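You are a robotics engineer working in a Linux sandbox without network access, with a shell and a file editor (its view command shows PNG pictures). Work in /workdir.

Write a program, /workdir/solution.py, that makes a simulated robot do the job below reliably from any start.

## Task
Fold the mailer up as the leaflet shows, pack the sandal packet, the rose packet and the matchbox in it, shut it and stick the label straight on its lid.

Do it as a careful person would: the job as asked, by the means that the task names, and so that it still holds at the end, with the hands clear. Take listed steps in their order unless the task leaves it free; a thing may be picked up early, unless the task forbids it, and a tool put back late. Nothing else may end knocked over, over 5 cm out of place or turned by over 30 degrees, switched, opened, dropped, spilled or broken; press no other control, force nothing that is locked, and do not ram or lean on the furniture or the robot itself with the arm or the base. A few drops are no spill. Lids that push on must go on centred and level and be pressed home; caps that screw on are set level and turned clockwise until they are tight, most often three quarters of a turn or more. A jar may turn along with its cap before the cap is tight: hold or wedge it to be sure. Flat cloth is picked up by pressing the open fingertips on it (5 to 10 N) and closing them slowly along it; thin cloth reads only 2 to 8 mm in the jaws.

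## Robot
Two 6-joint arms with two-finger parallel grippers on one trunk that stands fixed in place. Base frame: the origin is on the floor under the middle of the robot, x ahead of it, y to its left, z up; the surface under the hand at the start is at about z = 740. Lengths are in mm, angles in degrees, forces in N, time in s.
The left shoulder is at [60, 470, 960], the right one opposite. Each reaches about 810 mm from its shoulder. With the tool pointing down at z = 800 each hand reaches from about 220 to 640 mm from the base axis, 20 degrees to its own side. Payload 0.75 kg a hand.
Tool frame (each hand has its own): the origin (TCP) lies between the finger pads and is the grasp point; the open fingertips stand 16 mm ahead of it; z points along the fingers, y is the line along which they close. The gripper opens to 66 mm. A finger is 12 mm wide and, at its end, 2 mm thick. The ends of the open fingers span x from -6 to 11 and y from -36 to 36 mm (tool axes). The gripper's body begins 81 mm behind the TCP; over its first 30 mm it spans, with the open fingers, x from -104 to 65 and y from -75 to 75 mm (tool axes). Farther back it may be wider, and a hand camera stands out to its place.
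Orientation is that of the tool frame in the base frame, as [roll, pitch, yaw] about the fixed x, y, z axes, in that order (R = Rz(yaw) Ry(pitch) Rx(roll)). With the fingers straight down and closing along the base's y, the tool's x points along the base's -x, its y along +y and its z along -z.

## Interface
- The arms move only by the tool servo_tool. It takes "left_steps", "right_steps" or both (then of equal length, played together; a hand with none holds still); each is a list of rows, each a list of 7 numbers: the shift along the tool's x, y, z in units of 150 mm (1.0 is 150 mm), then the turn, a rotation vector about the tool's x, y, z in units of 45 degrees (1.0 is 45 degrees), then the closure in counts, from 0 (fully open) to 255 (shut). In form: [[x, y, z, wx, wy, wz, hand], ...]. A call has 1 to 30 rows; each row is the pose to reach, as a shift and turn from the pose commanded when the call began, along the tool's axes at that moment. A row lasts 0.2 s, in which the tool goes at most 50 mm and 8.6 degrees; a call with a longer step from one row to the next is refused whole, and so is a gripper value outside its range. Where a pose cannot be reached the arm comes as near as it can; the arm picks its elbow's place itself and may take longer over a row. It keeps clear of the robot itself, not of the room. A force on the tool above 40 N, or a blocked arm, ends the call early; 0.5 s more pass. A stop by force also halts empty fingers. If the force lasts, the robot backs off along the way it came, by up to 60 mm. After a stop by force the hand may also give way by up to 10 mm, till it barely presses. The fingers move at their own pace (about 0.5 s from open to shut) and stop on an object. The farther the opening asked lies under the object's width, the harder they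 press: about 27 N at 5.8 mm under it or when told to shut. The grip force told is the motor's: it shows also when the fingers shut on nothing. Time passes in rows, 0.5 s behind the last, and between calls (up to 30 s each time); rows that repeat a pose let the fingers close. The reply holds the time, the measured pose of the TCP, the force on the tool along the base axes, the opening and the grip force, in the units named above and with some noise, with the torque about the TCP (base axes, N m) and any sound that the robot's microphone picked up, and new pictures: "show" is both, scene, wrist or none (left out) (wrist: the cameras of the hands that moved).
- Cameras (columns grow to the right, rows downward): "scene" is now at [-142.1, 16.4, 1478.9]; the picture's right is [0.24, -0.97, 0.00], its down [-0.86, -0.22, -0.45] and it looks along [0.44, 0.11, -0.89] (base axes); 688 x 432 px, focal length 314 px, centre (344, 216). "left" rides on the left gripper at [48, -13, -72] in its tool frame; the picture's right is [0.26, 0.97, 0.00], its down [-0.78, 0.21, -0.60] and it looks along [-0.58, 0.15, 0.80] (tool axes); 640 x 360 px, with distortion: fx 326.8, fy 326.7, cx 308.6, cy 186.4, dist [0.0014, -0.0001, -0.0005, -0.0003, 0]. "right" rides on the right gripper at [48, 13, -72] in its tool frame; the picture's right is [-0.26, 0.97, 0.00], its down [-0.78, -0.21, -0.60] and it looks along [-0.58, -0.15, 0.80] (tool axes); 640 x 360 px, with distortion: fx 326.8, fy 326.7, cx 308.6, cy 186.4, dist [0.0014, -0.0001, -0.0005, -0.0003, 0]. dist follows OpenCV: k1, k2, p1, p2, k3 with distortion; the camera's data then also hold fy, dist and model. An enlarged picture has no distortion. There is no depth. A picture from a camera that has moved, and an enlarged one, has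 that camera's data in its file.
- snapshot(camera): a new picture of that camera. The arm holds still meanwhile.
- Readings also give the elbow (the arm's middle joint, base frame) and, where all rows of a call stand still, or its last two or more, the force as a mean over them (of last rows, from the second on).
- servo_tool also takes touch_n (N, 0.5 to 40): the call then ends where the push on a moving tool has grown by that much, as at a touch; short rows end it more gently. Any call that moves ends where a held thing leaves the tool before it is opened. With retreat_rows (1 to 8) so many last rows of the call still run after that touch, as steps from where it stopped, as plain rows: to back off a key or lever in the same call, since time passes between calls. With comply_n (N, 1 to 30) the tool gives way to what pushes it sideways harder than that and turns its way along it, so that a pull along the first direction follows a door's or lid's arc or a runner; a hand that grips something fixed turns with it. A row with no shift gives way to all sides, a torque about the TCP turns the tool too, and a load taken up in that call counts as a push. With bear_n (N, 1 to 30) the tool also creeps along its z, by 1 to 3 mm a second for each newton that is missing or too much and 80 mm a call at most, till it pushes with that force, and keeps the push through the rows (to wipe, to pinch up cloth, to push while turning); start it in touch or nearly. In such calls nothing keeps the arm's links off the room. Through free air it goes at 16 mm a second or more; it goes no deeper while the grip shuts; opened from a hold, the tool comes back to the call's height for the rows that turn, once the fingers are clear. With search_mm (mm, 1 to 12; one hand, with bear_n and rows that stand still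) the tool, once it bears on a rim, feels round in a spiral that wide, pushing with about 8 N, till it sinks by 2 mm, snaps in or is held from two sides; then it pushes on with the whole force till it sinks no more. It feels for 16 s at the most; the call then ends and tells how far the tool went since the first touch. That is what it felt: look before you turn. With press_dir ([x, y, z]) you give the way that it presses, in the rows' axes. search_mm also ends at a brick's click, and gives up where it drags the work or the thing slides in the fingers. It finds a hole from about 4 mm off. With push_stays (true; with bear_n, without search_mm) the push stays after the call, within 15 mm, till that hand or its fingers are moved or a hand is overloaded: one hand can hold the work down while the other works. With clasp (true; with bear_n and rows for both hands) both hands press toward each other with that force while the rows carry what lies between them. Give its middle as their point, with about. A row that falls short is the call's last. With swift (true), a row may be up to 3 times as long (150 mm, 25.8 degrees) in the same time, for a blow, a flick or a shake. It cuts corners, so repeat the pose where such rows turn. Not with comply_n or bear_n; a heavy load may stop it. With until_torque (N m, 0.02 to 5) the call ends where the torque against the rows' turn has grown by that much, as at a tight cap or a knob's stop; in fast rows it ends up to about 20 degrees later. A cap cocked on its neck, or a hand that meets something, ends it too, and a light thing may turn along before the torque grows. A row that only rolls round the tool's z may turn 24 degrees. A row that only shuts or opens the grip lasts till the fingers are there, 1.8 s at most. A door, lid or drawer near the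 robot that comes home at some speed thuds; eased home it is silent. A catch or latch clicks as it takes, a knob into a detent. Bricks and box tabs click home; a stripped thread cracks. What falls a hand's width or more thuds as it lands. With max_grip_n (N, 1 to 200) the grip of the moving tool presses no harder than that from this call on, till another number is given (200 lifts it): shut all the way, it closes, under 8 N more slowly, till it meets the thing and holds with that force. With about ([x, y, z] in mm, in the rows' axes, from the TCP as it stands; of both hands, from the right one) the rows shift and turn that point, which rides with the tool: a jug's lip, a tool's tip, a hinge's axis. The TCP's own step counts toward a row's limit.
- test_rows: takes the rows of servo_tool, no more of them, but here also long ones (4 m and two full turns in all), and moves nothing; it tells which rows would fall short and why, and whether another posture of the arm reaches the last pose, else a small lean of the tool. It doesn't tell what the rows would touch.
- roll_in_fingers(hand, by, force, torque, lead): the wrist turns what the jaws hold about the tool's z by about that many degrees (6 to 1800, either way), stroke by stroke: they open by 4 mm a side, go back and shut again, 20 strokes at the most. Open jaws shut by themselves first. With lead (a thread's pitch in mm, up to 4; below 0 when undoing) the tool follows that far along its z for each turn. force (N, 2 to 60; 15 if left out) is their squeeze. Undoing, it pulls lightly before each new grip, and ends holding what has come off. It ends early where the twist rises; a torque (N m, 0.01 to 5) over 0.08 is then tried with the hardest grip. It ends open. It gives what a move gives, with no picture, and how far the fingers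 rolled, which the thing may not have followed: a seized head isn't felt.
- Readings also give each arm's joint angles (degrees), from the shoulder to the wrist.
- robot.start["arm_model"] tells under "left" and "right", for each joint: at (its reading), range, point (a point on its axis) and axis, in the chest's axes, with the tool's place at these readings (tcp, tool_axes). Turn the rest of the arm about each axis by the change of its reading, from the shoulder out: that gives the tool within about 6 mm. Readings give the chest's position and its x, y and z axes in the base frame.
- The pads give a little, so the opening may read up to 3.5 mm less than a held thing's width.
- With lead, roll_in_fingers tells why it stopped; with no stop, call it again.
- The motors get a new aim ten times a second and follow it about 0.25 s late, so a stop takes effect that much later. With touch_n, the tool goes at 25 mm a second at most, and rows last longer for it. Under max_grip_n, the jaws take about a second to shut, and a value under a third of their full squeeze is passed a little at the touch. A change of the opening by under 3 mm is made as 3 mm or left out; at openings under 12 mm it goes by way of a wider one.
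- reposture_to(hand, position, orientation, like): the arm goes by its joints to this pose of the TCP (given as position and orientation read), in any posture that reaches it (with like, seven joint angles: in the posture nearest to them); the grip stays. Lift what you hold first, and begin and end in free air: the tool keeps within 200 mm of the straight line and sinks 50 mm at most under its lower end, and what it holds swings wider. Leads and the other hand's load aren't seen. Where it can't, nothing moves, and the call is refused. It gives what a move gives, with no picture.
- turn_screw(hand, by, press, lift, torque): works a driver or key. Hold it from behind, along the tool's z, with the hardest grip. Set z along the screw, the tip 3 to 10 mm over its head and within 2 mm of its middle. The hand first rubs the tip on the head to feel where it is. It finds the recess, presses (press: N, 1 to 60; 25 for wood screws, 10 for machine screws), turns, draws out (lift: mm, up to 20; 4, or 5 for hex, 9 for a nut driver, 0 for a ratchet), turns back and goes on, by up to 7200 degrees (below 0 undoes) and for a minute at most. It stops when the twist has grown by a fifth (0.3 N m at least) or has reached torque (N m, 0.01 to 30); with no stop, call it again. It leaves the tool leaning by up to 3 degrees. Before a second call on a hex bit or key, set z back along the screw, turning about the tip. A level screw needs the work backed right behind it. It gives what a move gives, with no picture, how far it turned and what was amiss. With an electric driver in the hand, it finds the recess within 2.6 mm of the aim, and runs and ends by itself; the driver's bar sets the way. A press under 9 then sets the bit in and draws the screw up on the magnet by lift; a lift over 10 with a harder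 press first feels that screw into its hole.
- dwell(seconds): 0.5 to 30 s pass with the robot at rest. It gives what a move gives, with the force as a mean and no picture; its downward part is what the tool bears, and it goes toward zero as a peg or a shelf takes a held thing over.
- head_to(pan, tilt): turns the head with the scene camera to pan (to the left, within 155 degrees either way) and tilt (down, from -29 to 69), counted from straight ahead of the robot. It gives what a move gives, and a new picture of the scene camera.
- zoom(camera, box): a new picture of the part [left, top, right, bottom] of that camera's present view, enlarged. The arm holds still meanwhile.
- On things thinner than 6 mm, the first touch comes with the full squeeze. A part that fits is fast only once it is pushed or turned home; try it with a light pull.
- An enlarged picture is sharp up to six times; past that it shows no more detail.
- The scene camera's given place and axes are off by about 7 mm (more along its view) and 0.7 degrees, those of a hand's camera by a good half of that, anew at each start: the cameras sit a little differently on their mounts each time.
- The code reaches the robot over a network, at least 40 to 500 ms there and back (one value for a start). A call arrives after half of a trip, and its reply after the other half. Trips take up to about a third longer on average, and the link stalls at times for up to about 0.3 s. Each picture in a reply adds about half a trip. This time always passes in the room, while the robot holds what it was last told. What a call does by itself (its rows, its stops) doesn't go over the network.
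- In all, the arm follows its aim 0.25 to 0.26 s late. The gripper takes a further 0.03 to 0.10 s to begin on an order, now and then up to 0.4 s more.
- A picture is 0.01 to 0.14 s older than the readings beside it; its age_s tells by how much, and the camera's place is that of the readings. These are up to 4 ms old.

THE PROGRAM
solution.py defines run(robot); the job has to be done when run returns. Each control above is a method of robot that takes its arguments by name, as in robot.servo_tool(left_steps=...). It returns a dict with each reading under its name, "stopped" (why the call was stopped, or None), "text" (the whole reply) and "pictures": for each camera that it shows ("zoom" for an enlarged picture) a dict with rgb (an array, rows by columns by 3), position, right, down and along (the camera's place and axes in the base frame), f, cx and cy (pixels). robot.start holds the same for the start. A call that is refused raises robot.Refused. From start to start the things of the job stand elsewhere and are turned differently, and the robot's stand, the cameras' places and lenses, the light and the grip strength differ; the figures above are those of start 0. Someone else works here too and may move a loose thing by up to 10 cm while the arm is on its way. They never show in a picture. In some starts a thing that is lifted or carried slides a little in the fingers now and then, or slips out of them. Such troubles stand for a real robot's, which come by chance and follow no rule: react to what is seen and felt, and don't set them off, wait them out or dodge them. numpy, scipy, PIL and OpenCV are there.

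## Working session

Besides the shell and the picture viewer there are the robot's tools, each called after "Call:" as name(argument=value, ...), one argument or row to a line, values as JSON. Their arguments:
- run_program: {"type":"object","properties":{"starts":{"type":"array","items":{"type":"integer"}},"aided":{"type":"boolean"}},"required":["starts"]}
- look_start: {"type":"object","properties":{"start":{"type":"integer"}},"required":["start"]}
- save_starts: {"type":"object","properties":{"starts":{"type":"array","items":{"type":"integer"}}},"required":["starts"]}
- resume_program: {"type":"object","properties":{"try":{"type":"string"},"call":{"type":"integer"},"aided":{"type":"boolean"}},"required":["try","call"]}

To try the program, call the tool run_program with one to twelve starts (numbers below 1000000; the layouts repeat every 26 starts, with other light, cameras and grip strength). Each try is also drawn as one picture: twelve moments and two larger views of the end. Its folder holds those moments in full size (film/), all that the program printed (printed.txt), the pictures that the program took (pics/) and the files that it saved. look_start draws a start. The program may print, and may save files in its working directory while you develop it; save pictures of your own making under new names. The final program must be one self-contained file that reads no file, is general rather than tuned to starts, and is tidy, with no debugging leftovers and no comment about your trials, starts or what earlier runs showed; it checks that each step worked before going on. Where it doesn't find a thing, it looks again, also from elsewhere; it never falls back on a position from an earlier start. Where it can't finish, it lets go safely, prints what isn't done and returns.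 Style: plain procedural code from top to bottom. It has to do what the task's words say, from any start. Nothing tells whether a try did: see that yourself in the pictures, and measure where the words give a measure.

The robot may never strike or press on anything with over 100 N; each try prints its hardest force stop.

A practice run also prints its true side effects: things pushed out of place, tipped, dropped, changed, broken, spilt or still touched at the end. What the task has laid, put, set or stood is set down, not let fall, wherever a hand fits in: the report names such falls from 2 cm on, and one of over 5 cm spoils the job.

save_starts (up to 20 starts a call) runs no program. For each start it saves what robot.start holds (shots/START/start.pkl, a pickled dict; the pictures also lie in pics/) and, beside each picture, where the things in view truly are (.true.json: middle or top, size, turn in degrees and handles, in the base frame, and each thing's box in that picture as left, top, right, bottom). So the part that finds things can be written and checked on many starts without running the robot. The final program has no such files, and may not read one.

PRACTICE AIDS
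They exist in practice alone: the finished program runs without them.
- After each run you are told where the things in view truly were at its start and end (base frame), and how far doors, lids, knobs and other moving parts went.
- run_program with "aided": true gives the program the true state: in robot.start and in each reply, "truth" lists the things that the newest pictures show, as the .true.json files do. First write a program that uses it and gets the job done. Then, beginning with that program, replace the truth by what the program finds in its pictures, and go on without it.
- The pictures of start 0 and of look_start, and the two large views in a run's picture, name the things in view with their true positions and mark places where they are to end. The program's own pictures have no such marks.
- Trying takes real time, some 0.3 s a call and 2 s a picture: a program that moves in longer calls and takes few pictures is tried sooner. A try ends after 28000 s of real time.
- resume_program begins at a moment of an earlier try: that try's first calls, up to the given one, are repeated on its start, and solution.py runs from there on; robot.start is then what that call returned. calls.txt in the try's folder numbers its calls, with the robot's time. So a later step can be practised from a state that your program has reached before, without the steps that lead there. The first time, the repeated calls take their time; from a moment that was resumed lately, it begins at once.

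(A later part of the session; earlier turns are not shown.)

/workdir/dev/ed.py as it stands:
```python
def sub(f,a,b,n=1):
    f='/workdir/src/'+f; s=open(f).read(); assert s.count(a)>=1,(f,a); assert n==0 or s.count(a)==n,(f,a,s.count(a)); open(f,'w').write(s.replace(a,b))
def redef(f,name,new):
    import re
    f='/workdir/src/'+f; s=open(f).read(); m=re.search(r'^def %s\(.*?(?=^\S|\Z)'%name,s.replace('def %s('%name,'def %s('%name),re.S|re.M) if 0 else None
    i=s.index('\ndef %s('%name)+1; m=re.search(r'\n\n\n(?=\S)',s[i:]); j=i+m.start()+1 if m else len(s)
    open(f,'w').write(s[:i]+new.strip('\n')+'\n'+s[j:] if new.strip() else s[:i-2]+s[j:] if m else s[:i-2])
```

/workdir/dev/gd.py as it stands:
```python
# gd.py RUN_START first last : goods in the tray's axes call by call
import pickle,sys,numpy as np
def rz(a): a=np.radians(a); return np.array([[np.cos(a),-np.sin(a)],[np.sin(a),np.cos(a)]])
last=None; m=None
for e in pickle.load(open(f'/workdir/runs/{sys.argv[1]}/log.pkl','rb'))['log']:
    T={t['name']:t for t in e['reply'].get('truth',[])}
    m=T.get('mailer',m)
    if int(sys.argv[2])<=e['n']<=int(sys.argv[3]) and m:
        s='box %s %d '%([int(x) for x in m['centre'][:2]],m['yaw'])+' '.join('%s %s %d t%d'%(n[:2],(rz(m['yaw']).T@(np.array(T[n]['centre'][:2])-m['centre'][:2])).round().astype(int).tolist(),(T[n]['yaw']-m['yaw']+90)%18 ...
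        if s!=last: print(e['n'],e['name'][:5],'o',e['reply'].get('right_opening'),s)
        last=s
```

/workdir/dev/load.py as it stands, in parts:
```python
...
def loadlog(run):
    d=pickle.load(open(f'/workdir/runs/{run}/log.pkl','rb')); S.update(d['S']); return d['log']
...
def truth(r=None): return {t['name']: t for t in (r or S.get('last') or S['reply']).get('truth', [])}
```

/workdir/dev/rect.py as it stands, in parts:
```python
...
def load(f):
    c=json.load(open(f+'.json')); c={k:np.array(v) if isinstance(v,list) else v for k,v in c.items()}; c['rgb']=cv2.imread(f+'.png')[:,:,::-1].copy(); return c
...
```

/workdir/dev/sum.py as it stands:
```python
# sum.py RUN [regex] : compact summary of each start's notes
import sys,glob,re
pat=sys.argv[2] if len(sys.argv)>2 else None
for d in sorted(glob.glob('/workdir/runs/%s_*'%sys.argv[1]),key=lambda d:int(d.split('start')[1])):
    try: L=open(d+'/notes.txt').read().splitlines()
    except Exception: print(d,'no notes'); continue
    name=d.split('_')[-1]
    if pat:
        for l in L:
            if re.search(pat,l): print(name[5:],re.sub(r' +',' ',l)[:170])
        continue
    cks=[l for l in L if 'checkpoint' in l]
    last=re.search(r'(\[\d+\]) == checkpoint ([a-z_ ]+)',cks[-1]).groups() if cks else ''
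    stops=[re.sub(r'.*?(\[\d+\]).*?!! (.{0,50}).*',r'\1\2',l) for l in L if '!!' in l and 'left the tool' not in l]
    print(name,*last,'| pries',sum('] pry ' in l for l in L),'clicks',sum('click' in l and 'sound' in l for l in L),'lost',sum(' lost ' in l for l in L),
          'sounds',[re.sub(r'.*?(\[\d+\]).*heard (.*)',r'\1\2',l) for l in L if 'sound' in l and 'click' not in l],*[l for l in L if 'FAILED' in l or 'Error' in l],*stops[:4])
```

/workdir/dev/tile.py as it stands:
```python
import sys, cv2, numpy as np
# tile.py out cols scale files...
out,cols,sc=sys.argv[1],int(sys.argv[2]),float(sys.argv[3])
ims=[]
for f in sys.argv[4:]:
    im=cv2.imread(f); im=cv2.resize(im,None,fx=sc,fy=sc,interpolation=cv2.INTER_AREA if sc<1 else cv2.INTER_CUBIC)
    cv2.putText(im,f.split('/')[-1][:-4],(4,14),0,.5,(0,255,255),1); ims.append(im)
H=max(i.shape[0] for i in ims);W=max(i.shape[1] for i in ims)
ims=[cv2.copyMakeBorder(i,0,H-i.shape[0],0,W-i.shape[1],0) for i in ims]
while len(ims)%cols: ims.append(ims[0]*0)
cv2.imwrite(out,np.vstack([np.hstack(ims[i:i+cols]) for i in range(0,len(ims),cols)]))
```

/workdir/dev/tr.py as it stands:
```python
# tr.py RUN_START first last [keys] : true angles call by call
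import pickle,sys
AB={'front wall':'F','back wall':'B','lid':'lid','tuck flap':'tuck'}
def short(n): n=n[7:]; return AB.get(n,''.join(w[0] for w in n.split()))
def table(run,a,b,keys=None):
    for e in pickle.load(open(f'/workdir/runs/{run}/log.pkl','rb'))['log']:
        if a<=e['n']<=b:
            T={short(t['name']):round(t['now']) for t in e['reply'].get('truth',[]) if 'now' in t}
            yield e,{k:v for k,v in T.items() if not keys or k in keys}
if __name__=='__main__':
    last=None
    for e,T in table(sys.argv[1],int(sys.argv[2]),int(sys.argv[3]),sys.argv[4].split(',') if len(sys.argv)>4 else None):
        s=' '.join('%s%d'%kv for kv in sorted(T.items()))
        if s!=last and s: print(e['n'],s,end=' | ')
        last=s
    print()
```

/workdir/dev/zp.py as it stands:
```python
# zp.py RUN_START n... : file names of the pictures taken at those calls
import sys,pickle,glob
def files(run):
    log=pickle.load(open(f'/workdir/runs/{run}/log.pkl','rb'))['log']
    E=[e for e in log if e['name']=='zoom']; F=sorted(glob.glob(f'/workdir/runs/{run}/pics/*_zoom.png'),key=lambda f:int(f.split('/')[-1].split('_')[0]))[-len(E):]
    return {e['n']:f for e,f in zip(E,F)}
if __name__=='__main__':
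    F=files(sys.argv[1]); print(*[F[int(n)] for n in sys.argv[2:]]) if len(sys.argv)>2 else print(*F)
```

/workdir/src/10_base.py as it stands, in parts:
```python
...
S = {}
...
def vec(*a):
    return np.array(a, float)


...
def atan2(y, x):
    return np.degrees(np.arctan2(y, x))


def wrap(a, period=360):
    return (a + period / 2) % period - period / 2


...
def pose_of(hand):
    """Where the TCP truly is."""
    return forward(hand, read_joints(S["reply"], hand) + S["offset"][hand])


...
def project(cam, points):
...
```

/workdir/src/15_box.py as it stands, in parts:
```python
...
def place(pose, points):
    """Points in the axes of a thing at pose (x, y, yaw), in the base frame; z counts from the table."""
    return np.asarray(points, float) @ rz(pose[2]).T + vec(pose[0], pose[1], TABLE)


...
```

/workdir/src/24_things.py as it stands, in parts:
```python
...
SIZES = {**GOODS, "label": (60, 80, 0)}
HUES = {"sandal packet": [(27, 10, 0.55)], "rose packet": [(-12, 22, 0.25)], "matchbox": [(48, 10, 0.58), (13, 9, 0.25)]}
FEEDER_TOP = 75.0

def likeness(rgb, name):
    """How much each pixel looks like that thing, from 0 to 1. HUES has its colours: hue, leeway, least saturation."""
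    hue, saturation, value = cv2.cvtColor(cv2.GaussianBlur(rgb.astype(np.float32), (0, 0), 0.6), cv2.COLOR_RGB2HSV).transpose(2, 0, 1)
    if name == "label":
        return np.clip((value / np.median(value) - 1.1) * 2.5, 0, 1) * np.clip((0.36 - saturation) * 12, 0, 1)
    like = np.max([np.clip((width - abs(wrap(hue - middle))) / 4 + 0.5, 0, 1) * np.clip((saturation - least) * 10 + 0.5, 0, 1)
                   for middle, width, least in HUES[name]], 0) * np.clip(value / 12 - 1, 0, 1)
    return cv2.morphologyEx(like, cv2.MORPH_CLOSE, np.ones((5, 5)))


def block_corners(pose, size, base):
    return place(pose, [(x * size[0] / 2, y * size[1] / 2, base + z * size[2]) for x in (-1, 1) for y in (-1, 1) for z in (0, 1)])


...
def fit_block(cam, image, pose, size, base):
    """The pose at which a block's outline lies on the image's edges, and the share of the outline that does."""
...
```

```bash
cd /workdir && for s in 17 19; do grep -A14 "checkpoint wings" runs/074_start$s/notes.txt | cut -c1-140; done; for s in 1 2 6 7 10 11 17 19 21 22; do n=$(grep -m1 turn_tuck runs/074_start$s/notes.txt | sed 's/\[\([0-9]*\)\].*/\1/'); echo -n "$s: "; python3 dev/tr.py 074_start$s $((n-1)) $((n+22)) lid,tuck | sed 's/lid//g; s/ tuck/\//g; s/[0-9]* \(-\?[0-9]*\/[0-9]*\) |/\1/g'; done; python3 dev/sum.py 074 "lid step|stuck" | cut -c1-60 | tr '\n' ';'
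```

```text
[404] == checkpoint wings [358, -9, 741] y-90 t0 wL=91 wR=94
[409]   turn_tuck r tip [ 29.1  50.1 146.5] lag [ 0.8  1.4 -0.2] F [ 4.8 -1.7 11.5] o1.0
[412]   take_corner l tip [-15.6  50.  146.3] lag [ 0.8 -0.8 -2.9] F [-7.  -6.1  4.4] o33.0
[416]   take_corner l tip [-15.1  46.9 129.8] lag [0.1 3.1 2. ] F [-3.3 -1.9  5.6] o27.5
[419]   lower_lid l tip [-14.6 -23.1  60.2] lag [-0.3 -2.9 -3.8] F [-11.4  -3.5   5.2] o26.2
[420]   lower_lid l tip [-16.1 -41.5  65. ] lag [ 1.2 -5.4 -1.5] F [-10.8  -3.4   3.8] o52.8
[421]   lower_lid l tip [-15.1 -40.8  70.4] lag [  0.4  -7.8 -13.5] F [-14.9  -7.   16.5] o51.8
[425] look 0.91 [343.4  -3.8 -77.8] 
[426]   lid step 0.57 [335, -5, 741] y-78 t0 wL=91 wR=94
[427] end [335, -5, 741] y-78 t0 wL=91 wR=94
[427] FAILED the lid does not stay shut
[373] == checkpoint wings [375, -12, 741] y-90 t0 wR=91
[378]   turn_tuck r tip [ 27.5  48.8 146. ] lag [2.3 2.7 0.1] F [ 4.8 -2.7 10.8] o0.8
[381]   take_corner l tip [-14.7  49.8 144.9] lag [-0.1 -0.6 -1.5] F [0.6 2.3 6.5] o33.2
[385]   take_corner l tip [-13.4  47.3 132.5] lag [-1.5  2.7 -0.7] F [0.5 0.5 5.7] o27.5
[388]   lower_lid l tip [-14.8 -22.9  56.9] lag [-0.2 -3.1 -0.5] F [-12.7  -3.7   3.9] o25.4
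[389]   lower_lid l tip [-16.8 -44.3  62.4] lag [ 1.8 -2.6  1.1] F [-14.5  -6.1   1.9] o52.1
[390]   lower_lid l tip [-15.7 -46.1  57.5] lag [ 0.7 -2.7 -0.6] F [-16.6  -9.4   2.4] o51.8
[391]   lower_lid l tip [-16.  -46.5  50.8] lag [ 1.  -2.5  2.2] F [ 8.5  4.9 11.3] o51.6
[396] look 1.0 [364.8  -7.7 -88.8] 
[397]   lid step 0.01 [365, -8, 741] y-90 t0 
[397] == checkpoint shut [365, -8, 741] y-90 t0 
[397] == checkpoint after shut_mailer [365, -8, 741] y-90 t0 
[407] look 1.0 [419.5  -8.7 -89.9] 
[407] slid [364.8  -7.7 -88.8] [418.   -7.7 -90. ] [ 1.5 -1.1  0.1]
[407] == checkpoint slid [419, -10, 741] y-91 t0 
1: 444 1/-1 | 0/98 -1/99 -1/102 -1/103 -1/131 -1/132 -1/133 72/134 73/102 85/94 91/89 91/89 
2: 0/0 0/99 -1/100 -1/103 -1/104 -1/127 -1/128 -1/130 71/130 72/102 85/94 91/88 91/88 
6: 0/0 0/98 -2/99 -2/103 -2/104 -2/128 -2/131 73/131 73/101 85/94 91/89 91/89 
7: 371 0/-1 | 0/98 -2/99 -2/104 -2/127 -2/128 -2/130 73/134 73/102 85/94 91/89 91/89 
10: 0/0 0/98 -6/102 -5/101 -3/106 -2/126 -2/131 -1/132 72/131 72/102 85/95 91/89 91/88 91/88 
11: 0/0 -1/99 -2/99 -2/100 -2/126 -2/127 -1/129 74/130 73/101 85/94 91/89 91/89 
17: -1/0 0/98 0/99 -1/100 -1/99 -1/105 -1/132 -1/133 -1/134 72/131 72/102 72/101 42/80 
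19: 0/0 0/98 0/100 0/102 0/103 -1/126 -1/128 -1/130 75/134 74/101 84/95 91/89 91/89 
21: 378 0/-1 | 0/98 -7/102 -6/101 -2/104 -2/129 -2/132 73/130 73/102 85/94 91/88 91/88 
22: 0/0 -1/98 -1/99 -1/105 -1/129 -1/130 -1/132 71/135 72/102 84/95 91/89 91/89 
1 [464] lid step 0.03 [350, -11, 741] y-92 t0 tR=87;1 [506] stuck [0.78] [-5.3 -2.3 1.3] {'name': 'label', 'cent;2 [400] lid step 0.01 [360, -3, 741] y-91 t0 tR=89;2 [442] stuck [1.0] [-0.4 0.6 -0.2] {'name': 'label', 'centr;6 [451] lid step 0.01 [351, 6, 741] y-89 t0 ;6 [493] stuck [1.0] [-3.3 -1.5 1. ] {'name': 'label', 'centr;7 [391] lid step 0.01 [360, 4, 741] y-91 t0 ;7 [433] stuck [1.0] [-2.2 0. -3. ] {'name': 'label', 'centre;10 [413] lid step 0.01 [361, -2, 741] y-92 t0 ;10 [453] stuck [1.0] [-3.9 4.1 0.4] {'name': 'label', 'centr;11 [379] lid step 0.01 [356, 4, 741] y-85 t0 ;11 [419] stuck [1.0] [-2.4 -0.9 -0.2] {'name': 'label', 'cen;17 [426] lid step 0.57 [335, -5, 741] y-78 t0 wL=91 wR=94;19 [397] lid step 0.01 [365, -8, 741] y-90 t0 ;19 [439] stuck [1.0] [-3.4 6.8 0.9] {'name': 'label', 'centr;21 [398] lid step 0.01 [364, -1, 741] y-91 t0 tR=88;21 [440] stuck [1.0] [-4.5 0.7 0.6] {'name': 'label', 'centr;22 [392] lid step 0.02 [367, -5, 741] y-90 t0 ;22 [434] stuck [1.0] [-4.6 -0.7 0.1] {'name': 'label', 'cent;
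```

```bash
cd /workdir && grep "packed?" runs/074_start17/notes.txt | cut -c1-170; python3 dev/gd.py 074_start17 340 427 | cut -c1-200 | tail -14; python3 dev/tr.py 074_start19 391 440 lid,tuck,rlw,llw;  python3 dev/tr.py 074_start1 460 507 lid,tuck; tail -12 runs/074_start19/notes.txt | cut -c1-260; python3 dev/sum.py 074 "packed\? matchbox" | cut -c1-140 | grep -v "^25"
```

```text
[342]   packed? sandal packet 1.12 {'sand': [-40.0, 2.0, 13.0, 1, 0], 'rose': [280.0, 235.0, 11.0, 30, 0], 'matc': [264.0, 155.0, 8.0, 68, 0]}
[358]   packed? rose packet 1.03 {'sand': [-41.0, 2.0, 13.0, 1, 0], 'rose': [46.0, 2.0, 13.0, 1, 0], 'matc': [263.0, 154.0, 8.0, 68, 0]}
[374]   packed? matchbox 1.3 {'sand': [-43.0, 3.0, 13.0, -2, 0], 'rose': [55.0, 3.0, 13.0, 6, 0], 'matc': [6.0, -1.0, 10.0, 1, 0]}
400 servo o 0.0 box [358, -9] -90 sa [-44, 3] -2 t1 ro [55, 2] 6 t1 ma [5, -2] 1 t1
401 servo o 0.0 box [358, -9] -90 sa [-43, 3] -2 t0 ro [55, 3] 6 t0 ma [5, -2] 1 t0
409 servo o 1.0 box [358, -10] -90 sa [-44, 3] -2 t4 ro [54, 4] 6 t4 ma [5, -1] 1 t4
410 servo o 1.0 box [358, -9] -90 sa [-43, 3] -2 t5 ro [55, 4] 6 t5 ma [6, -1] 1 t5
412 servo o 1.0 box [358, -9] -89 sa [-44, 4] -3 t4 ro [55, 3] 5 t4 ma [5, -1] 0 t4
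414 servo o 13.8 box [358, -9] -89 sa [-44, 4] -3 t3 ro [55, 3] 5 t3 ma [5, -1] 0 t3
416 servo o 13.8 box [358, -9] -89 sa [-44, 3] -3 t1 ro [55, 2] 5 t1 ma [5, -2] 0 t1
417 servo o 13.8 box [358, -9] -89 sa [-44, 4] -3 t1 ro [55, 2] 5 t1 ma [5, -2] 0 t1
418 servo o 13.8 box [358, -9] -89 sa [-43, 4] -3 t0 ro [55, 2] 5 t0 ma [5, -2] 0 t0
419 servo o 13.8 box [360, -7] -89 sa [-43, 3] -2 t0 ro [55, 3] 6 t0 ma [6, -2] 1 t0
420 servo o 13.8 box [352, -5] -88 sa [-44, 4] -2 t0 ro [55, 3] 6 t0 ma [6, -1] 1 t0
421 servo o 13.8 box [352, -5] -88 sa [-43, 3] -2 t0 ro [55, 4] 6 t0 ma [6, -1] 1 t0
422 servo o 13.8 box [352, -6] -88 sa [-44, 4] -2 t0 ro [54, 4] 6 t0 ma [5, -1] 1 t0
423 servo o 13.8 box [335, -5] -78 sa [-44, 3] -2 t0 ro [54, 4] 6 t0 ma [5, -1] 1 t0
391 lid91 llw89 rlw91 tuck89 | 393 lid91 llw89 tuck89 | 398 lid91 llw89 tuck89 | 399 llw89 rlw91 | 404 lid88 llw89 rlw91 | 405 lid88 rlw91 tuck91 | 409 llw89 | 410 lid88 llw89 | 413 llw89 | 414 lid88 rlw91 tuck91 | 417 lid91 rlw91 tuck88 | 420 lid92 rlw91 tuck88 | 426 lid88 rlw91 tuck91 | 429 lid89 rlw91 tuck91 | 430 lid91 rlw91 tuck88 | 431 lid91 rlw91 tuck89 | 432 lid91 rlw91 tuck88 | 433 lid89 rlw91 tuck90 | 
460 lid91 tuck89 | 465 lid91 tuck89 | 472 lid88 tuck91 | 478 lid88 | 481 lid88 tuck91 | 484 lid91 tuck88 | 493 lid88 tuck91 | 496 lid90 tuck89 | 497 lid91 tuck88 | 499 lid89 tuck91 | 501 lid91 tuck88 | 
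[407] slid [364.8  -7.7 -88.8] [418.   -7.7 -90. ] [ 1.5 -1.1  0.1]
[407] == checkpoint slid [419, -10, 741] y-91 t0 
[408] label [1.0] [511.9 261.5 -91.4] err [-3.1  2.5  0.6]
[410]   hover label (1, 35, 0) [0.99] [1.8 1.4 0.5]
[412]   take_label l tip [-267.8   61.7   75.4] lag [-2.9  1.  -0.4] F [-5.2 -7.3  5.5] o3.0
[416] label ([433.0, -28.0, 823.0], -90.0, 40, [60.0, 80.0, 0.0])
[417]   lay_label l tip [ 20.  -25.1  58.9] lag [ 0.  -3.1 -3.7] F [-0.7  0.3  6.3] o0.0
[438] look 1.0 [418.9  -9.  -89.7] 
[439] stuck [1.0] [-3.4  6.8  0.9] {'name': 'label', 'centre': [425.0, -27.0, 791.0], 'size': [60.0, 80.0, 0.0], 'yaw': -90.0, 'tilt': 0, 'foot_top_z': [790.0, 791.0]}
[439] == checkpoint labelled [419, -10, 741] y-91 t0 
[439] == checkpoint after label_mailer [419, -10, 741] y-91 t0 
[440] end [419, -10, 741] y-91 t0 
1 [393] packed? matchbox 0.21 {'sand': [-43.0, 5.0, 13.0, 0, 0], 'rose': [47.0, 3.0, 13.0, 0, 0], 'matc': [268.0, 95.0, 8.0, 32, 0]}
1 [410] packed? matchbox 1.5 {'sand': [-45.0, 6.0, 13.0, -2, 0], 'rose': [51.0, 3.0, 13.0, 2, 0], 'matc': [3.0, 1.0, 10.0, 0, 0]}
2 [346] packed? matchbox 1.5 {'sand': [-41.0, 9.0, 13.0, 0, 0], 'rose': [53.0, 4.0, 13.0, 2, 0], 'matc': [7.0, 4.0, 10.0, 1, 0]}
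6 [397] packed? matchbox 1.55 {'sand': [-45.0, 3.0, 13.0, -1, 0], 'rose': [51.0, 3.0, 13.0, 0, 0], 'matc': [3.0, 4.0, 10.0, 1, 0]}
7 [337] packed? matchbox 1.38 {'sand': [-43.0, 5.0, 13.0, 0, 0], 'rose': [53.0, 2.0, 13.0, 4, 0], 'matc': [6.0, 9.0, 10.0, 2, 0]}
10 [359] packed? matchbox 1.42 {'sand': [-42.0, 7.0, 13.0, -1, 0], 'rose': [56.0, 3.0, 13.0, 2, 0], 'matc': [8.0, 6.0, 10.0, 0, 0]}
11 [325] packed? matchbox 1.4 {'sand': [-46.0, 1.0, 13.0, 1, 0], 'rose': [48.0, 3.0, 13.0, 3, 0], 'matc': [1.0, 8.0, 10.0, 1, 0]}
17 [374] packed? matchbox 1.3 {'sand': [-43.0, 3.0, 13.0, -2, 0], 'rose': [55.0, 3.0, 13.0, 6, 0], 'matc': [6.0, -1.0, 10.0, 1, 0]}
19 [343] packed? matchbox 1.59 {'sand': [-45.0, 6.0, 13.0, -1, 0], 'rose': [52.0, 3.0, 13.0, 3, 0], 'matc': [4.0, 5.0, 10.0, 0, 0]}
21 [344] packed? matchbox 1.57 {'sand': [-44.0, 3.0, 13.0, 0, 0], 'rose': [52.0, 8.0, 13.0, 4, 0], 'matc': [5.0, 6.0, 10.0, 1, 0]}
22 [323] packed? matchbox 0.14 {'sand': [-42.0, -3.0, 13.0, -1, 0], 'rose': [46.0, 6.0, 13.0, -1, 0], 'matc': [231.0, 81.0, 8.0, 29, 0]}
22 [338] packed? matchbox 1.3 {'sand': [-43.0, -2.0, 13.0, 0, 0], 'rose': [52.0, 6.0, 13.0, 4, 0], 'matc': [6.0, 0.0, 10.0, 1, 0]}
```

```bash
cd /workdir && for s in 1 10 17 19 25 6; do echo "-- $s"; grep -E "\] pry |\] look|lost" runs/074_start$s/notes.txt | grep -A1 -E "\] pry |lost" | grep -v '^--' | sed -E 's/look [0-9.]+ \[[^]]*\]//' | tr '\n' ' ' | sed 's/ \[\([0-9]*\)\] pry/\n\1 pry/g; s/  */ /g' | cut -c1-200; echo; done
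```

```text
-- 1
[91] pry -4.91 51.5 55.2 43.5 0.1 [97] front=1?
104 pry -5.6 51.49 54.3 45.0 0.1 [110] front=1?
117 pry -5.06 51.49 54.3 43.8 0.1 [123] front=1?
130 pry -5.27 51.49 54.9 42.6 0.1 [136] front=1?
143 pry -2.01 51.5 53.4 52.2 7.8 [149] front=9?
156 pry -2.12 50.95 51.0 45.0 5.0 [162] ERR[ 1. 0.4 -0.2] front=17?
237 pry -1.59 52.5 51.9 42.6 0.0 [243] lt=1? li=5?
250 pry -1.73 52.35 53.1 49.5 4.8 [256] lt=2? li=8?
276 pry -1.74 52.5 51.6 48.9 5.0 [282] rt=1? ri=7 

-- 10
[79] pry -1.62 51.5 50.9 43.3 0.1 [85] ERR[0.4 1.5 0.2] front=4?
92 pry -1.93 51.37 51.3 46.4 4.3 [98] ERR[0.2 1.6 0.3] front=13?
173 pry -1.26 52.5 50.5 45.2 0.1 [179] lt=0? li=2?
186 pry -1.3 52.5 51.7 43.3 0.0 [192] ERR[0.4 1.9 0.1] lt=1? li=4?
199 pry -1.3 52.44 50.2 49.0 6.3 [205] ERR[0.4 1.7 0.5] lt=1? li=7?
225 pry -1.6 52.5 50.5 47.5 7.2 [231] ERR[0.4 1.7 0.9] rt=2? ri=9 

-- 17
[105] pry -5.5 51.5 54.7 44.5 0.2 [111] front=0?
118 pry -5.24 51.5 53.8 50.6 6.4 [124] front=7?
131 pry -5.7 51.09 53.8 48.6 5.4 [137] front=17?
212 pry -1.7 52.5 54.1 51.5 5.3 [218] lt=2? li=7?
238 pry -1.63 52.5 50.2 49.3 5.6 [244] rt=1 ri=7 

-- 19
[78] pry -1.59 51.5 52.7 43.2 0.1 [84] front=3?
91 pry -1.68 51.43 50.2 49.4 5.6 [97] ERR[1.3 0.3 0.8] front=9?
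104 pry -1.72 50.84 52.4 47.0 6.2 [110] front=16?
185 pry -1.66 52.5 51.3 48.9 4.8 [191] lt=1? li=6?
211 pry -1.89 52.5 51.6 49.4 5.3 [217] rt=2? ri=7? 

-- 25
[79] pry -1.66 51.5 52.5 51.8 5.4 [85] front=8?
92 pry -1.65 51.05 52.9 44.8 6.0 [98] front=14?
173 pry -1.65 52.5 52.2 44.0 0.0 [179] lt=0? li=3?
186 pry -1.86 52.47 52.2 51.1 4.5 [192] lt=2? li=7?
212 pry -1.41 52.5 52.5 50.0 4.9 [218] rt=2? ri=7 

-- 6
[99] lost 0.12 [372.8 -36. -9.2] [408, -39, 741] y3 t0 [101] 
154 pry -1.91 51.5 51.8 51.0 6.1 [160] front=8?
167 pry -2.23 51.01 50.0 47.8 6.8 [173] ERR[1.5 0.2 0.1] front=19?
248 pry -1.69 52.5 52.0 50.5 5.3 [254] lt=1? li=7?
274 pry -1.84 52.5 52.5 50.8 5.5 [280] rt=1? ri=7? 
```

```bash
cd /workdir && python3 - <<'EOF'
exec(open('/workdir/dev/load.py').read())
import re
np.set_printoptions(precision=1)
for s in (1,2,6,7,10,11,19,21,22):
    run='074_start%d'%s; log=loadlog(run); L=open(f'runs/{run}/notes.txt').read()
    n0=int(re.findall(r'\[(\d+)\]\s+take_label',L)[-1]); n1=int(re.findall(r'\[(\d+)\]\s+lay_label',L)[-1]); o=[]
    for e in log:
        r=e['reply']
        if n0<=e['n']<=n1 and 'left_position' in r:
            t=truth(r).get('label')
            if not t: continue
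            S['reply']=r; p,R=pose_of('left'); c=vec(*t['centre'])+vec(*S['bias'][:2],0)
            yaw=atan2(R[1,2],R[0,2])-90
            o.append('%d %s y%.0f t%d'%(e['n'],R.T@(c-p),wrap(t['yaw']-yaw,180),t['tilt']))
    print(s,*o,re.findall(r'hover label.*\] (\[.*\])',L)[-1],re.findall(r'lay_label l tip (\[.*?\])',L)[-1],re.findall(r'stuck \[.*?\] (\[.*?\])',L)[-1])
EOF
python3 dev/sum.py 074 "glance" | cut -c1-150 | head -24
```

```text
1 479 [  0.3 -17.4  42. ] y3 t0 480 [-0.4 -0.2 47.8] y2 t40 481 [-1.6  1.7 44.7] y2 t40 482 [-1.1  1.7 44.9] y2 t40 484 [ -1.3 -15.9  40. ] y2 t2 [-2.1  1.6 -0.1] [ 18.8 -26.9  55.8] [-5.3 -2.3  1.3]
2 415 [  2.8 -18.9  41.9] y1 t0 416 [ 2.4  1.7 48.5] y0 t41 417 [ 2.2  0.8 47.4] y-0 t40 418 [ 3.2  1.9 47.2] y-0 t40 420 [  3.5 -16.2  42.2] y1 t3 [-0.5  1.3  0.9] [ 18.4 -26.5  56.6] [-0.4  0.6 -0.2]
6 466 [  1.9 -16.1  43.1] y1 t0 467 [ 1.7  0.5 47.5] y1 t40 468 [ 0.2  3.  44.9] y1 t40 469 [ 0.7  2.5 44.6] y1 t40 471 [  1.2 -14.8  39.7] y1 t2 [-1.1  1.9  0.9] [ 18.6 -27.4  56.4] [-3.3 -1.5  1. ]
7 405 [ -3.4 -21.9  41.1] y4 t0 406 [-2.9  0.9 48.4] y3 t44 407 [-2.1 -1.2 47.1] y6 t111 408 [-3.1  1.7 47.6] y3 t40 409 [-3.4  1.5 47.8] y3 t39 411 [ -2.2 -16.   43.1] y3 t4 [-1.8  0.4 -0.2] [ 20.1 -27.5  57.4] [-2.2  0.  -3. ]
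10 427 [ 4.4 31.5 36.7] y0 t0 428 [ 5.6  1.3 55.5] y1 t58 429 [ 3.5 -1.  51.6] y-0 t40 430 [ 3.2 -1.7 51.3] y-0 t40 432 [ 3.6 17.3 47.1] y-0 t4 [4.  0.2 0.6] [ 19.8 -26.8  58.4] [-3.9  4.1  0.4]
11 393 [ 7.6 16.5 39.1] y1 t0 394 [ 7.2 -2.3 43.7] y1 t40 395 [ 5.1 -0.8 46.9] y1 t41 396 [ 5.5 -0.7 47. ] y1 t40 398 [ 5.7 17.3 42.7] y1 t3 [-0.9 -2.   0.3] [ 18.3 -27.9  56.1] [-2.4 -0.9 -0.2]
19 412 [  1.3 -22.1  44.7] y-0 t0 413 [ 1.1  2.1 52.1] y0 t40 414 [-0.   2.3 49.9] y-0 t41 415 [ 0.5  2.1 49.9] y0 t40 417 [  0.5 -15.5  45. ] y-0 t2 [1.8 1.4 0.5] [ 20.  -25.1  58.9] [-3.4  6.8  0.9]
21 412 [ -0.1 -14.3  41.3] y1 t0 413 [ 0.1  2.9 45.8] y1 t39 414 [-1.3 -0.4 47. ] y14 t106 415 [-1.8  2.3 46.8] y1 t40 416 [-0.9  2.5 47.2] y2 t40 418 [ -1.1 -16.1  43. ] y1 t2 [0.8 1.3 0.8] [ 19.1 -27.2  57.2] [-4.5  0.7  0.6]
22 407 [  0.  -17.4  40.9] y0 t0 408 [-0.3  0.7 45.9] y1 t40 409 [-2.   1.3 45.2] y1 t40 410 [-2.1  0.9 45.3] y1 t40 412 [ -2.4 -16.5  40.7] y0 t2 [-3.4  0.9  0.2] [ 18.3 -27.4  55.5] [-4.6 -0.7  0.1]
1 [300] glance 0.81 [ 1.6 0.4 -0.5] front=87.0(86.6) back=61.2(61.1)
1 [308] glance 0.92 [ 0.1 -0.6 0.1] front=86.5(86.2) back=87.8(nan) left outer=51.2(50.5)
1 [313] glance 0.85 [-0.1 -1.1 0.1] front=86.4(86.2) back=87.8(87.6) left outer=50.3(50.0)
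2 [222] glance 0.89 [ 2.7 -0.4 -0.8] front=86.8(86.5) back=61.1(60.9)
2 [230] glance 0.89 [-0.1 -0.5 0.1] front=86.9(86.5) back=86.6(nan) left outer=45.5(44.8)
2 [235] glance 0.83 [-0.4 -0.8 0.5] front=86.8(86.7) back=86.8(86.6) left outer=42.0(41.7)
6 [298] glance 0.83 [ 2.8 0.1 -0.3] front=86.9(86.3) back=60.4(59.8)
6 [306] glance 0.9 [-0.1 -0.5 -0. ] front=86.2(86.0) back=88.3(nan) left outer=52.6(52.0)
6 [311] glance 0.79 [-0.2 -0.9 0.2] front=86.2(85.9) back=88.3(88.1) left outer=52.2(52.0)
7 [236] glance 0.82 [ 3.9 0.7 -0.8] front=86.6(86.4) back=61.5(61.2)
7 [244] glance 0.89 [-0.1 -0.6 0.1] front=86.3(86.2) back=87.7(nan) left outer=47.3(46.6)
7 [249] glance 0.84 [-0.3 -1.5 0.2] front=86.4(86.3) back=87.8(87.4) left outer=45.8(45.3)
10 [249] glance 0.84 [ 3.6 0.2 -0.6] front=86.9(86.6) back=61.7(61.3)
10 [257] glance 0.73 [-0.1 -0.5 0. ] front=86.4(86.2) back=86.4(nan) left outer=43.6(42.8)
10 [262] glance 0.68 [-0.5 -0.9 0.2] front=86.4(86.4) back=86.7(86.5) left outer=41.4(41.0)
11 [210] glance 0.86 [ 3. 1.2 -0.1] front=86.8(86.3) back=60.8(60.3)
11 [218] glance 0.92 [-0. -0.2 0.1] front=86.3(85.8) back=88.6(nan) left outer=51.2(50.6)
11 [223] glance 0.84 [-0.4 -1. 0.4] front=86.0(85.8) back=88.5(86.9) left outer=48.3(48.1)
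17 [262] glance 0.91 [ 3.5 0.9 -0.3] front=86.4(86.2) back=61.1(61.1)
17 [270] glance 0.91 [ 0.1 -0.5 0.1] front=86.2(86.0) back=87.9(nan) left outer=48.2(47.4)
17 [275] glance 0.82 [ 0. -1.1 0.2] front=86.1(86.0) back=87.9(87.9) left outer=47.2(46.6)
19 [235] glance 0.8 [ 5.9 -1.5 -0.9] front=86.8(86.4) back=61.7(61.4)
19 [243] glance 0.91 [ 0.2 -0.5 0.1] front=86.4(86.1) back=87.5(nan) left outer=48.4(47.9)
19 [248] glance 0.85 [ 0. -0.6 0.3] front=86.1(86.0) back=87.3(87.2) left outer=47.3(46.9)
```

```bash
cd /workdir && python3 dev/tile.py /tmp/t.png 2 0.9 $(python3 dev/zp.py 074_start1 97) $(python3 dev/zp.py 074_start17 111); python3 - <<'EOF'
import glob,re
import numpy as np
for d in sorted(glob.glob('/workdir/runs/07[234]_start*')):
    L=open(d+'/notes.txt').read().splitlines(); box=None; o=[]
    for i,l in enumerate(L):
        m=re.search(r'\] look .*?\[ *([-\d.]+) +([-\d.]+) +([-\d.]+) *\] ',l)
        if m: box=m.groups()
        m=re.search(r'\] pry (\S+) (\S+) (\S+) (\S+) (\S+)',l)
        if m:
            k=next((x for x in L[i:] if '] look' in x),''); f=re.findall(r'(front|li|ri)=(-?\d+)',k)
            f=[x for x in f if x[0]!='front'] or f
            if f and '074' in d: o.append('%s%s:%.1f,%.1f%s'%(f[0][0][0],f[0][1],float(m[1]),float(m[3])-float(m[2]),'' if float(m[5])>2 else 'X'))
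    if o: print(d[-7:],*o)
EOF
```

```text
_start1 f1:-4.9,3.7X f1:-5.6,2.8X f1:-5.1,2.8X f1:-5.3,3.4X f9:-2.0,1.9 f17:-2.1,0.0 l5:-1.6,-0.6X l8:-1.7,0.8 r7:-1.7,-0.9
start10 f4:-1.6,-0.6X f13:-1.9,-0.1 l2:-1.3,-2.0X l4:-1.3,-0.8X l7:-1.3,-2.2 r9:-1.6,-2.0
start11 f8:-1.7,1.0 f15:-1.8,1.1 l9:-1.9,-2.1 r7:-1.6,-2.1
start17 f0:-5.5,3.2X f7:-5.2,2.3 f17:-5.7,2.7 l7:-1.7,1.6 r7:-1.6,-2.3
start19 f3:-1.6,1.2X f9:-1.7,-1.2 f16:-1.7,1.6 l6:-1.7,-1.2 r7:-1.9,-0.9
_start2 f8:-2.3,-0.9 f16:-1.8,-0.4 l6:-1.6,-1.9 r7:-1.9,-0.7
start21 f8:-1.7,0.0 f18:-1.7,1.1 l7:-1.9,-1.5 r7:-1.6,-0.5
start22 f9:-1.8,1.8 f19:-2.0,0.0 l7:-1.8,-1.1 r7:-1.4,-0.4
start25 f8:-1.7,1.0 f14:-1.6,1.9 l3:-1.6,-0.3X l7:-1.9,-0.3 r7:-1.4,0.0
_start6 f8:-1.9,0.3 f19:-2.2,-1.0 l7:-1.7,-0.5 r7:-1.8,0.0
_start7 f8:-2.0,0.1 f17:-1.5,0.6 l7:-1.7,-0.6 r8:-1.8,0.0
```

View /tmp/t.png

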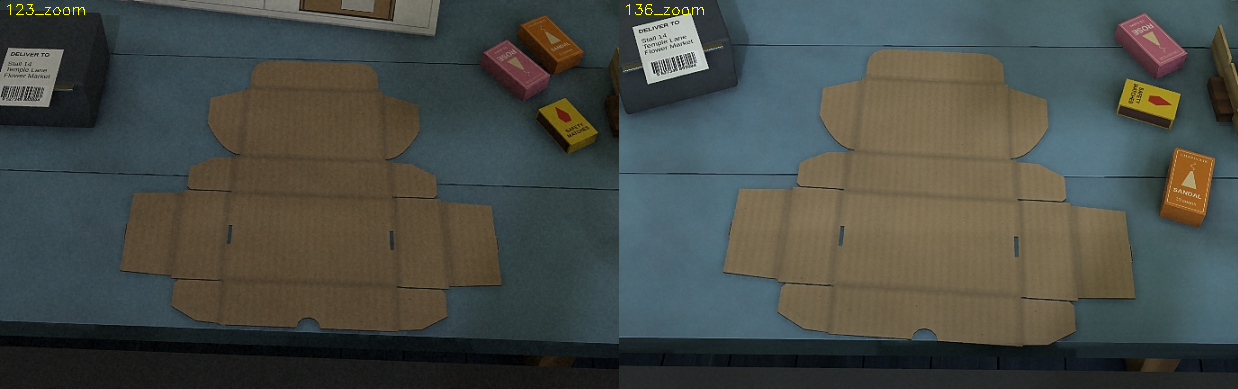

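```bash
cd /workdir && cat > /tmp/e.py <<'EOF'
exec(open('/workdir/dev/ed.py').read())
sub('24_things.py','''HUES = {"sandal packet": [(27, 10, 0.55)], "rose packet": [(-12, 22, 0.25)], "matchbox": [(48, 10, 0.58), (13, 9, 0.25)]}''',
'''HUES = {"sandal packet": [(27, 10, 0.55, 9)], "rose packet": [(-12, 22, 0.25, 9)],
        "matchbox": [(48, 10, 0.58, 9), (4, 12, 0.6, 9), (12, 20, 0.17, 0.68)]}''')
redef('24_things.py','likeness','''
def likeness(rgb, name):
    """How much each pixel looks like that thing, from 0 to 1. HUES has its colours: hue, leeway, least saturation,
    and greatest brightness as a multiple of the picture's."""
    hue, saturation, value = cv2.cvtColor(cv2.GaussianBlur(rgb.astype(np.float32), (0, 0), 0.6), cv2.COLOR_RGB2HSV).transpose(2, 0, 1)
    bright = value / np.median(value)
    if name == "label":
        return np.clip((bright - 1.1) * 2.5, 0, 1) * np.clip((0.36 - saturation) * 12, 0, 1)
    like = np.max([np.clip([(width - abs(wrap(hue - middle))) / 4 + 0.5, (saturation - least) * 10 + 0.5, (most - bright) * 8 + 0.5], 0, 1).prod(0)
                   for middle, width, least, most in HUES[name]], 0) * np.clip(value / 8 - 1, 0, 1)
    return cv2.morphologyEx(like, cv2.MORPH_CLOSE, np.ones((5, 5)))
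''')
EOF
cat > dev/mb2.py <<'EOF'
exec(open('/workdir/dev/load.py').read())
D=pickle.load(open('/tmp/goods.pkl','rb')); R={}
for run,n,name,c,p,t in D:
    im=likeness(c['rgb'],name); w,l,h=SIZES[name]
    q,s=fit_block(c,im,p,(w,l,h),0.75); q2,s2=fit_block(c,im,p,(h,l,w),0.75)
    e=q-p; e[2]=wrap(e[2],180)
    R.setdefault(name,[]).append((s,s2,*e))
    if t['tilt']>20 or s<0.8 or s2>s-0.15: print(run,n,name,'tilt',t['tilt'],'%.2f %.2f'%(s,s2),e.round(1))
for name,r in R.items(): r=np.array(r); print(name,len(r),'mean',r.mean(0),'sd',r.std(0),'min',r.min(0)[0])
EOF
python3 dev/mb2.py | tail -3; python3 /tmp/e.py; python3 dev/mb2.py
```

```text
sandal packet 48 mean [ 0.94  0.45 -0.23  0.87 -0.42] sd [0.15 0.19 2.24 1.84 1.11] min 0.0
rose packet 35 mean [ 1.    0.53 -0.4   1.14 -0.09] sd [0.01 0.21 2.03 1.6  0.63] min 0.9642857142857143
matchbox 42 mean [ 0.81  0.43  0.57  0.96 -0.17] sd [0.11 0.16 1.98 1.72 1.99] min 0.6
073_start10 31 rose packet tilt 0 1.00 0.92 [3.4 3.5 1.1]
073_start11 46 sandal packet tilt 0 0.75 0.45 [-6.  -4.1 -3.5]
073_start12 33 matchbox tilt 0 0.70 0.61 [-0.2  1.7 -3.8]
073_start15 31 rose packet tilt 0 1.00 1.00 [1.2 3.4 0.3]
073_start15 33 matchbox tilt 0 0.74 0.73 [1.7 3.9 0.5]
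073_start15 47 sandal packet tilt 0 1.00 0.90 [1.6 2.7 0.7]
073_start3 29 sandal packet tilt 0 0.80 0.33 [-1.5 -0.6 -2.6]
073_start3 33 matchbox tilt 0 0.63 0.60 [-1.2 -0.4 -3.8]
073_start5 33 matchbox tilt 0 0.80 0.67 [-0.   0.1  2.6]
073_start5 58 matchbox tilt 0 0.87 0.80 [1.2 0.1 1.4]
073_start6 29 sandal packet tilt 0 1.00 0.90 [0.9 1.6 0.1]
073_start9 348 sandal packet tilt 89 0.00 0.00 [0. 0. 0.]
074_start10 31 rose packet tilt 0 1.00 0.92 [3.3 3.6 1.2]
074_start17 33 matchbox tilt 0 0.76 0.93 [1.4 0.9 0.5]
074_start22 29 sandal packet tilt 2 1.00 0.92 [-0.8 -0.  -0.8]
074_start22 321 matchbox tilt 0 0.69 0.33 [-0.7 -0.4 -0.7]
074_start24 33 matchbox tilt 0 0.71 0.41 [-1.9 -1.8 -4. ]
074_start25 33 matchbox tilt 0 0.73 0.73 [-1.1 -0.9 -1.1]
074_start25 343 matchbox tilt 90 0.71 0.79 [ 6.8 -4.1 -4. ]
074_start6 29 sandal packet tilt 0 1.00 0.90 [0.8 1.5 0. ]
sandal packet 48 mean [ 0.94  0.45 -0.23  0.87 -0.41] sd [0.15 0.19 2.24 1.85 1.11] min 0.0
rose packet 35 mean [ 1.    0.53 -0.4   1.14 -0.09] sd [0.01 0.21 2.03 1.6  0.63] min 0.9642857142857143
matchbox 42 mean [ 0.89  0.43  0.5   0.9  -0.26] sd [0.11 0.17 2.03 1.71 1.79] min 0.6285714285714286
```

```bash
cd /workdir && cat > dev/mb3.py <<'EOF'
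exec(open('/workdir/dev/load.py').read())
D=pickle.load(open('/tmp/goods.pkl','rb')); T=[]
for run,n,name,c,p,t in D:
    if (run,n) not in (('073_start3',33),('074_start25',33),('074_start17',33),('074_start22',321),('073_start3',29)): continue
    im=likeness(c['rgb'],name); q,s=fit_block(c,im,p,SIZES[name],0.75)
    u,v=project(c,place(q,(0,0,8))).astype(int); k=2; col=[]
    for a in (c['rgb'][:,:,::-1],cv2.cvtColor((im*255).astype(np.uint8),cv2.COLOR_GRAY2BGR)):
        a=cv2.resize(np.ascontiguousarray(a[v-70:v+70,u-75:u+75]),None,fx=k,fy=k,interpolation=cv2.INTER_CUBIC)
        for x in project(c,block_corners(q,SIZES[name],0.75)): cv2.circle(a,tuple(((x-(u-75,v-70)+.5)*k).astype(int)),2,(0,255,0),-1)
        col.append(a)
    T.append(np.vstack(col))
cv2.imwrite('/tmp/t.png',np.hstack(T))
EOF
python3 dev/mb3.py
```

```text
(no output)
```

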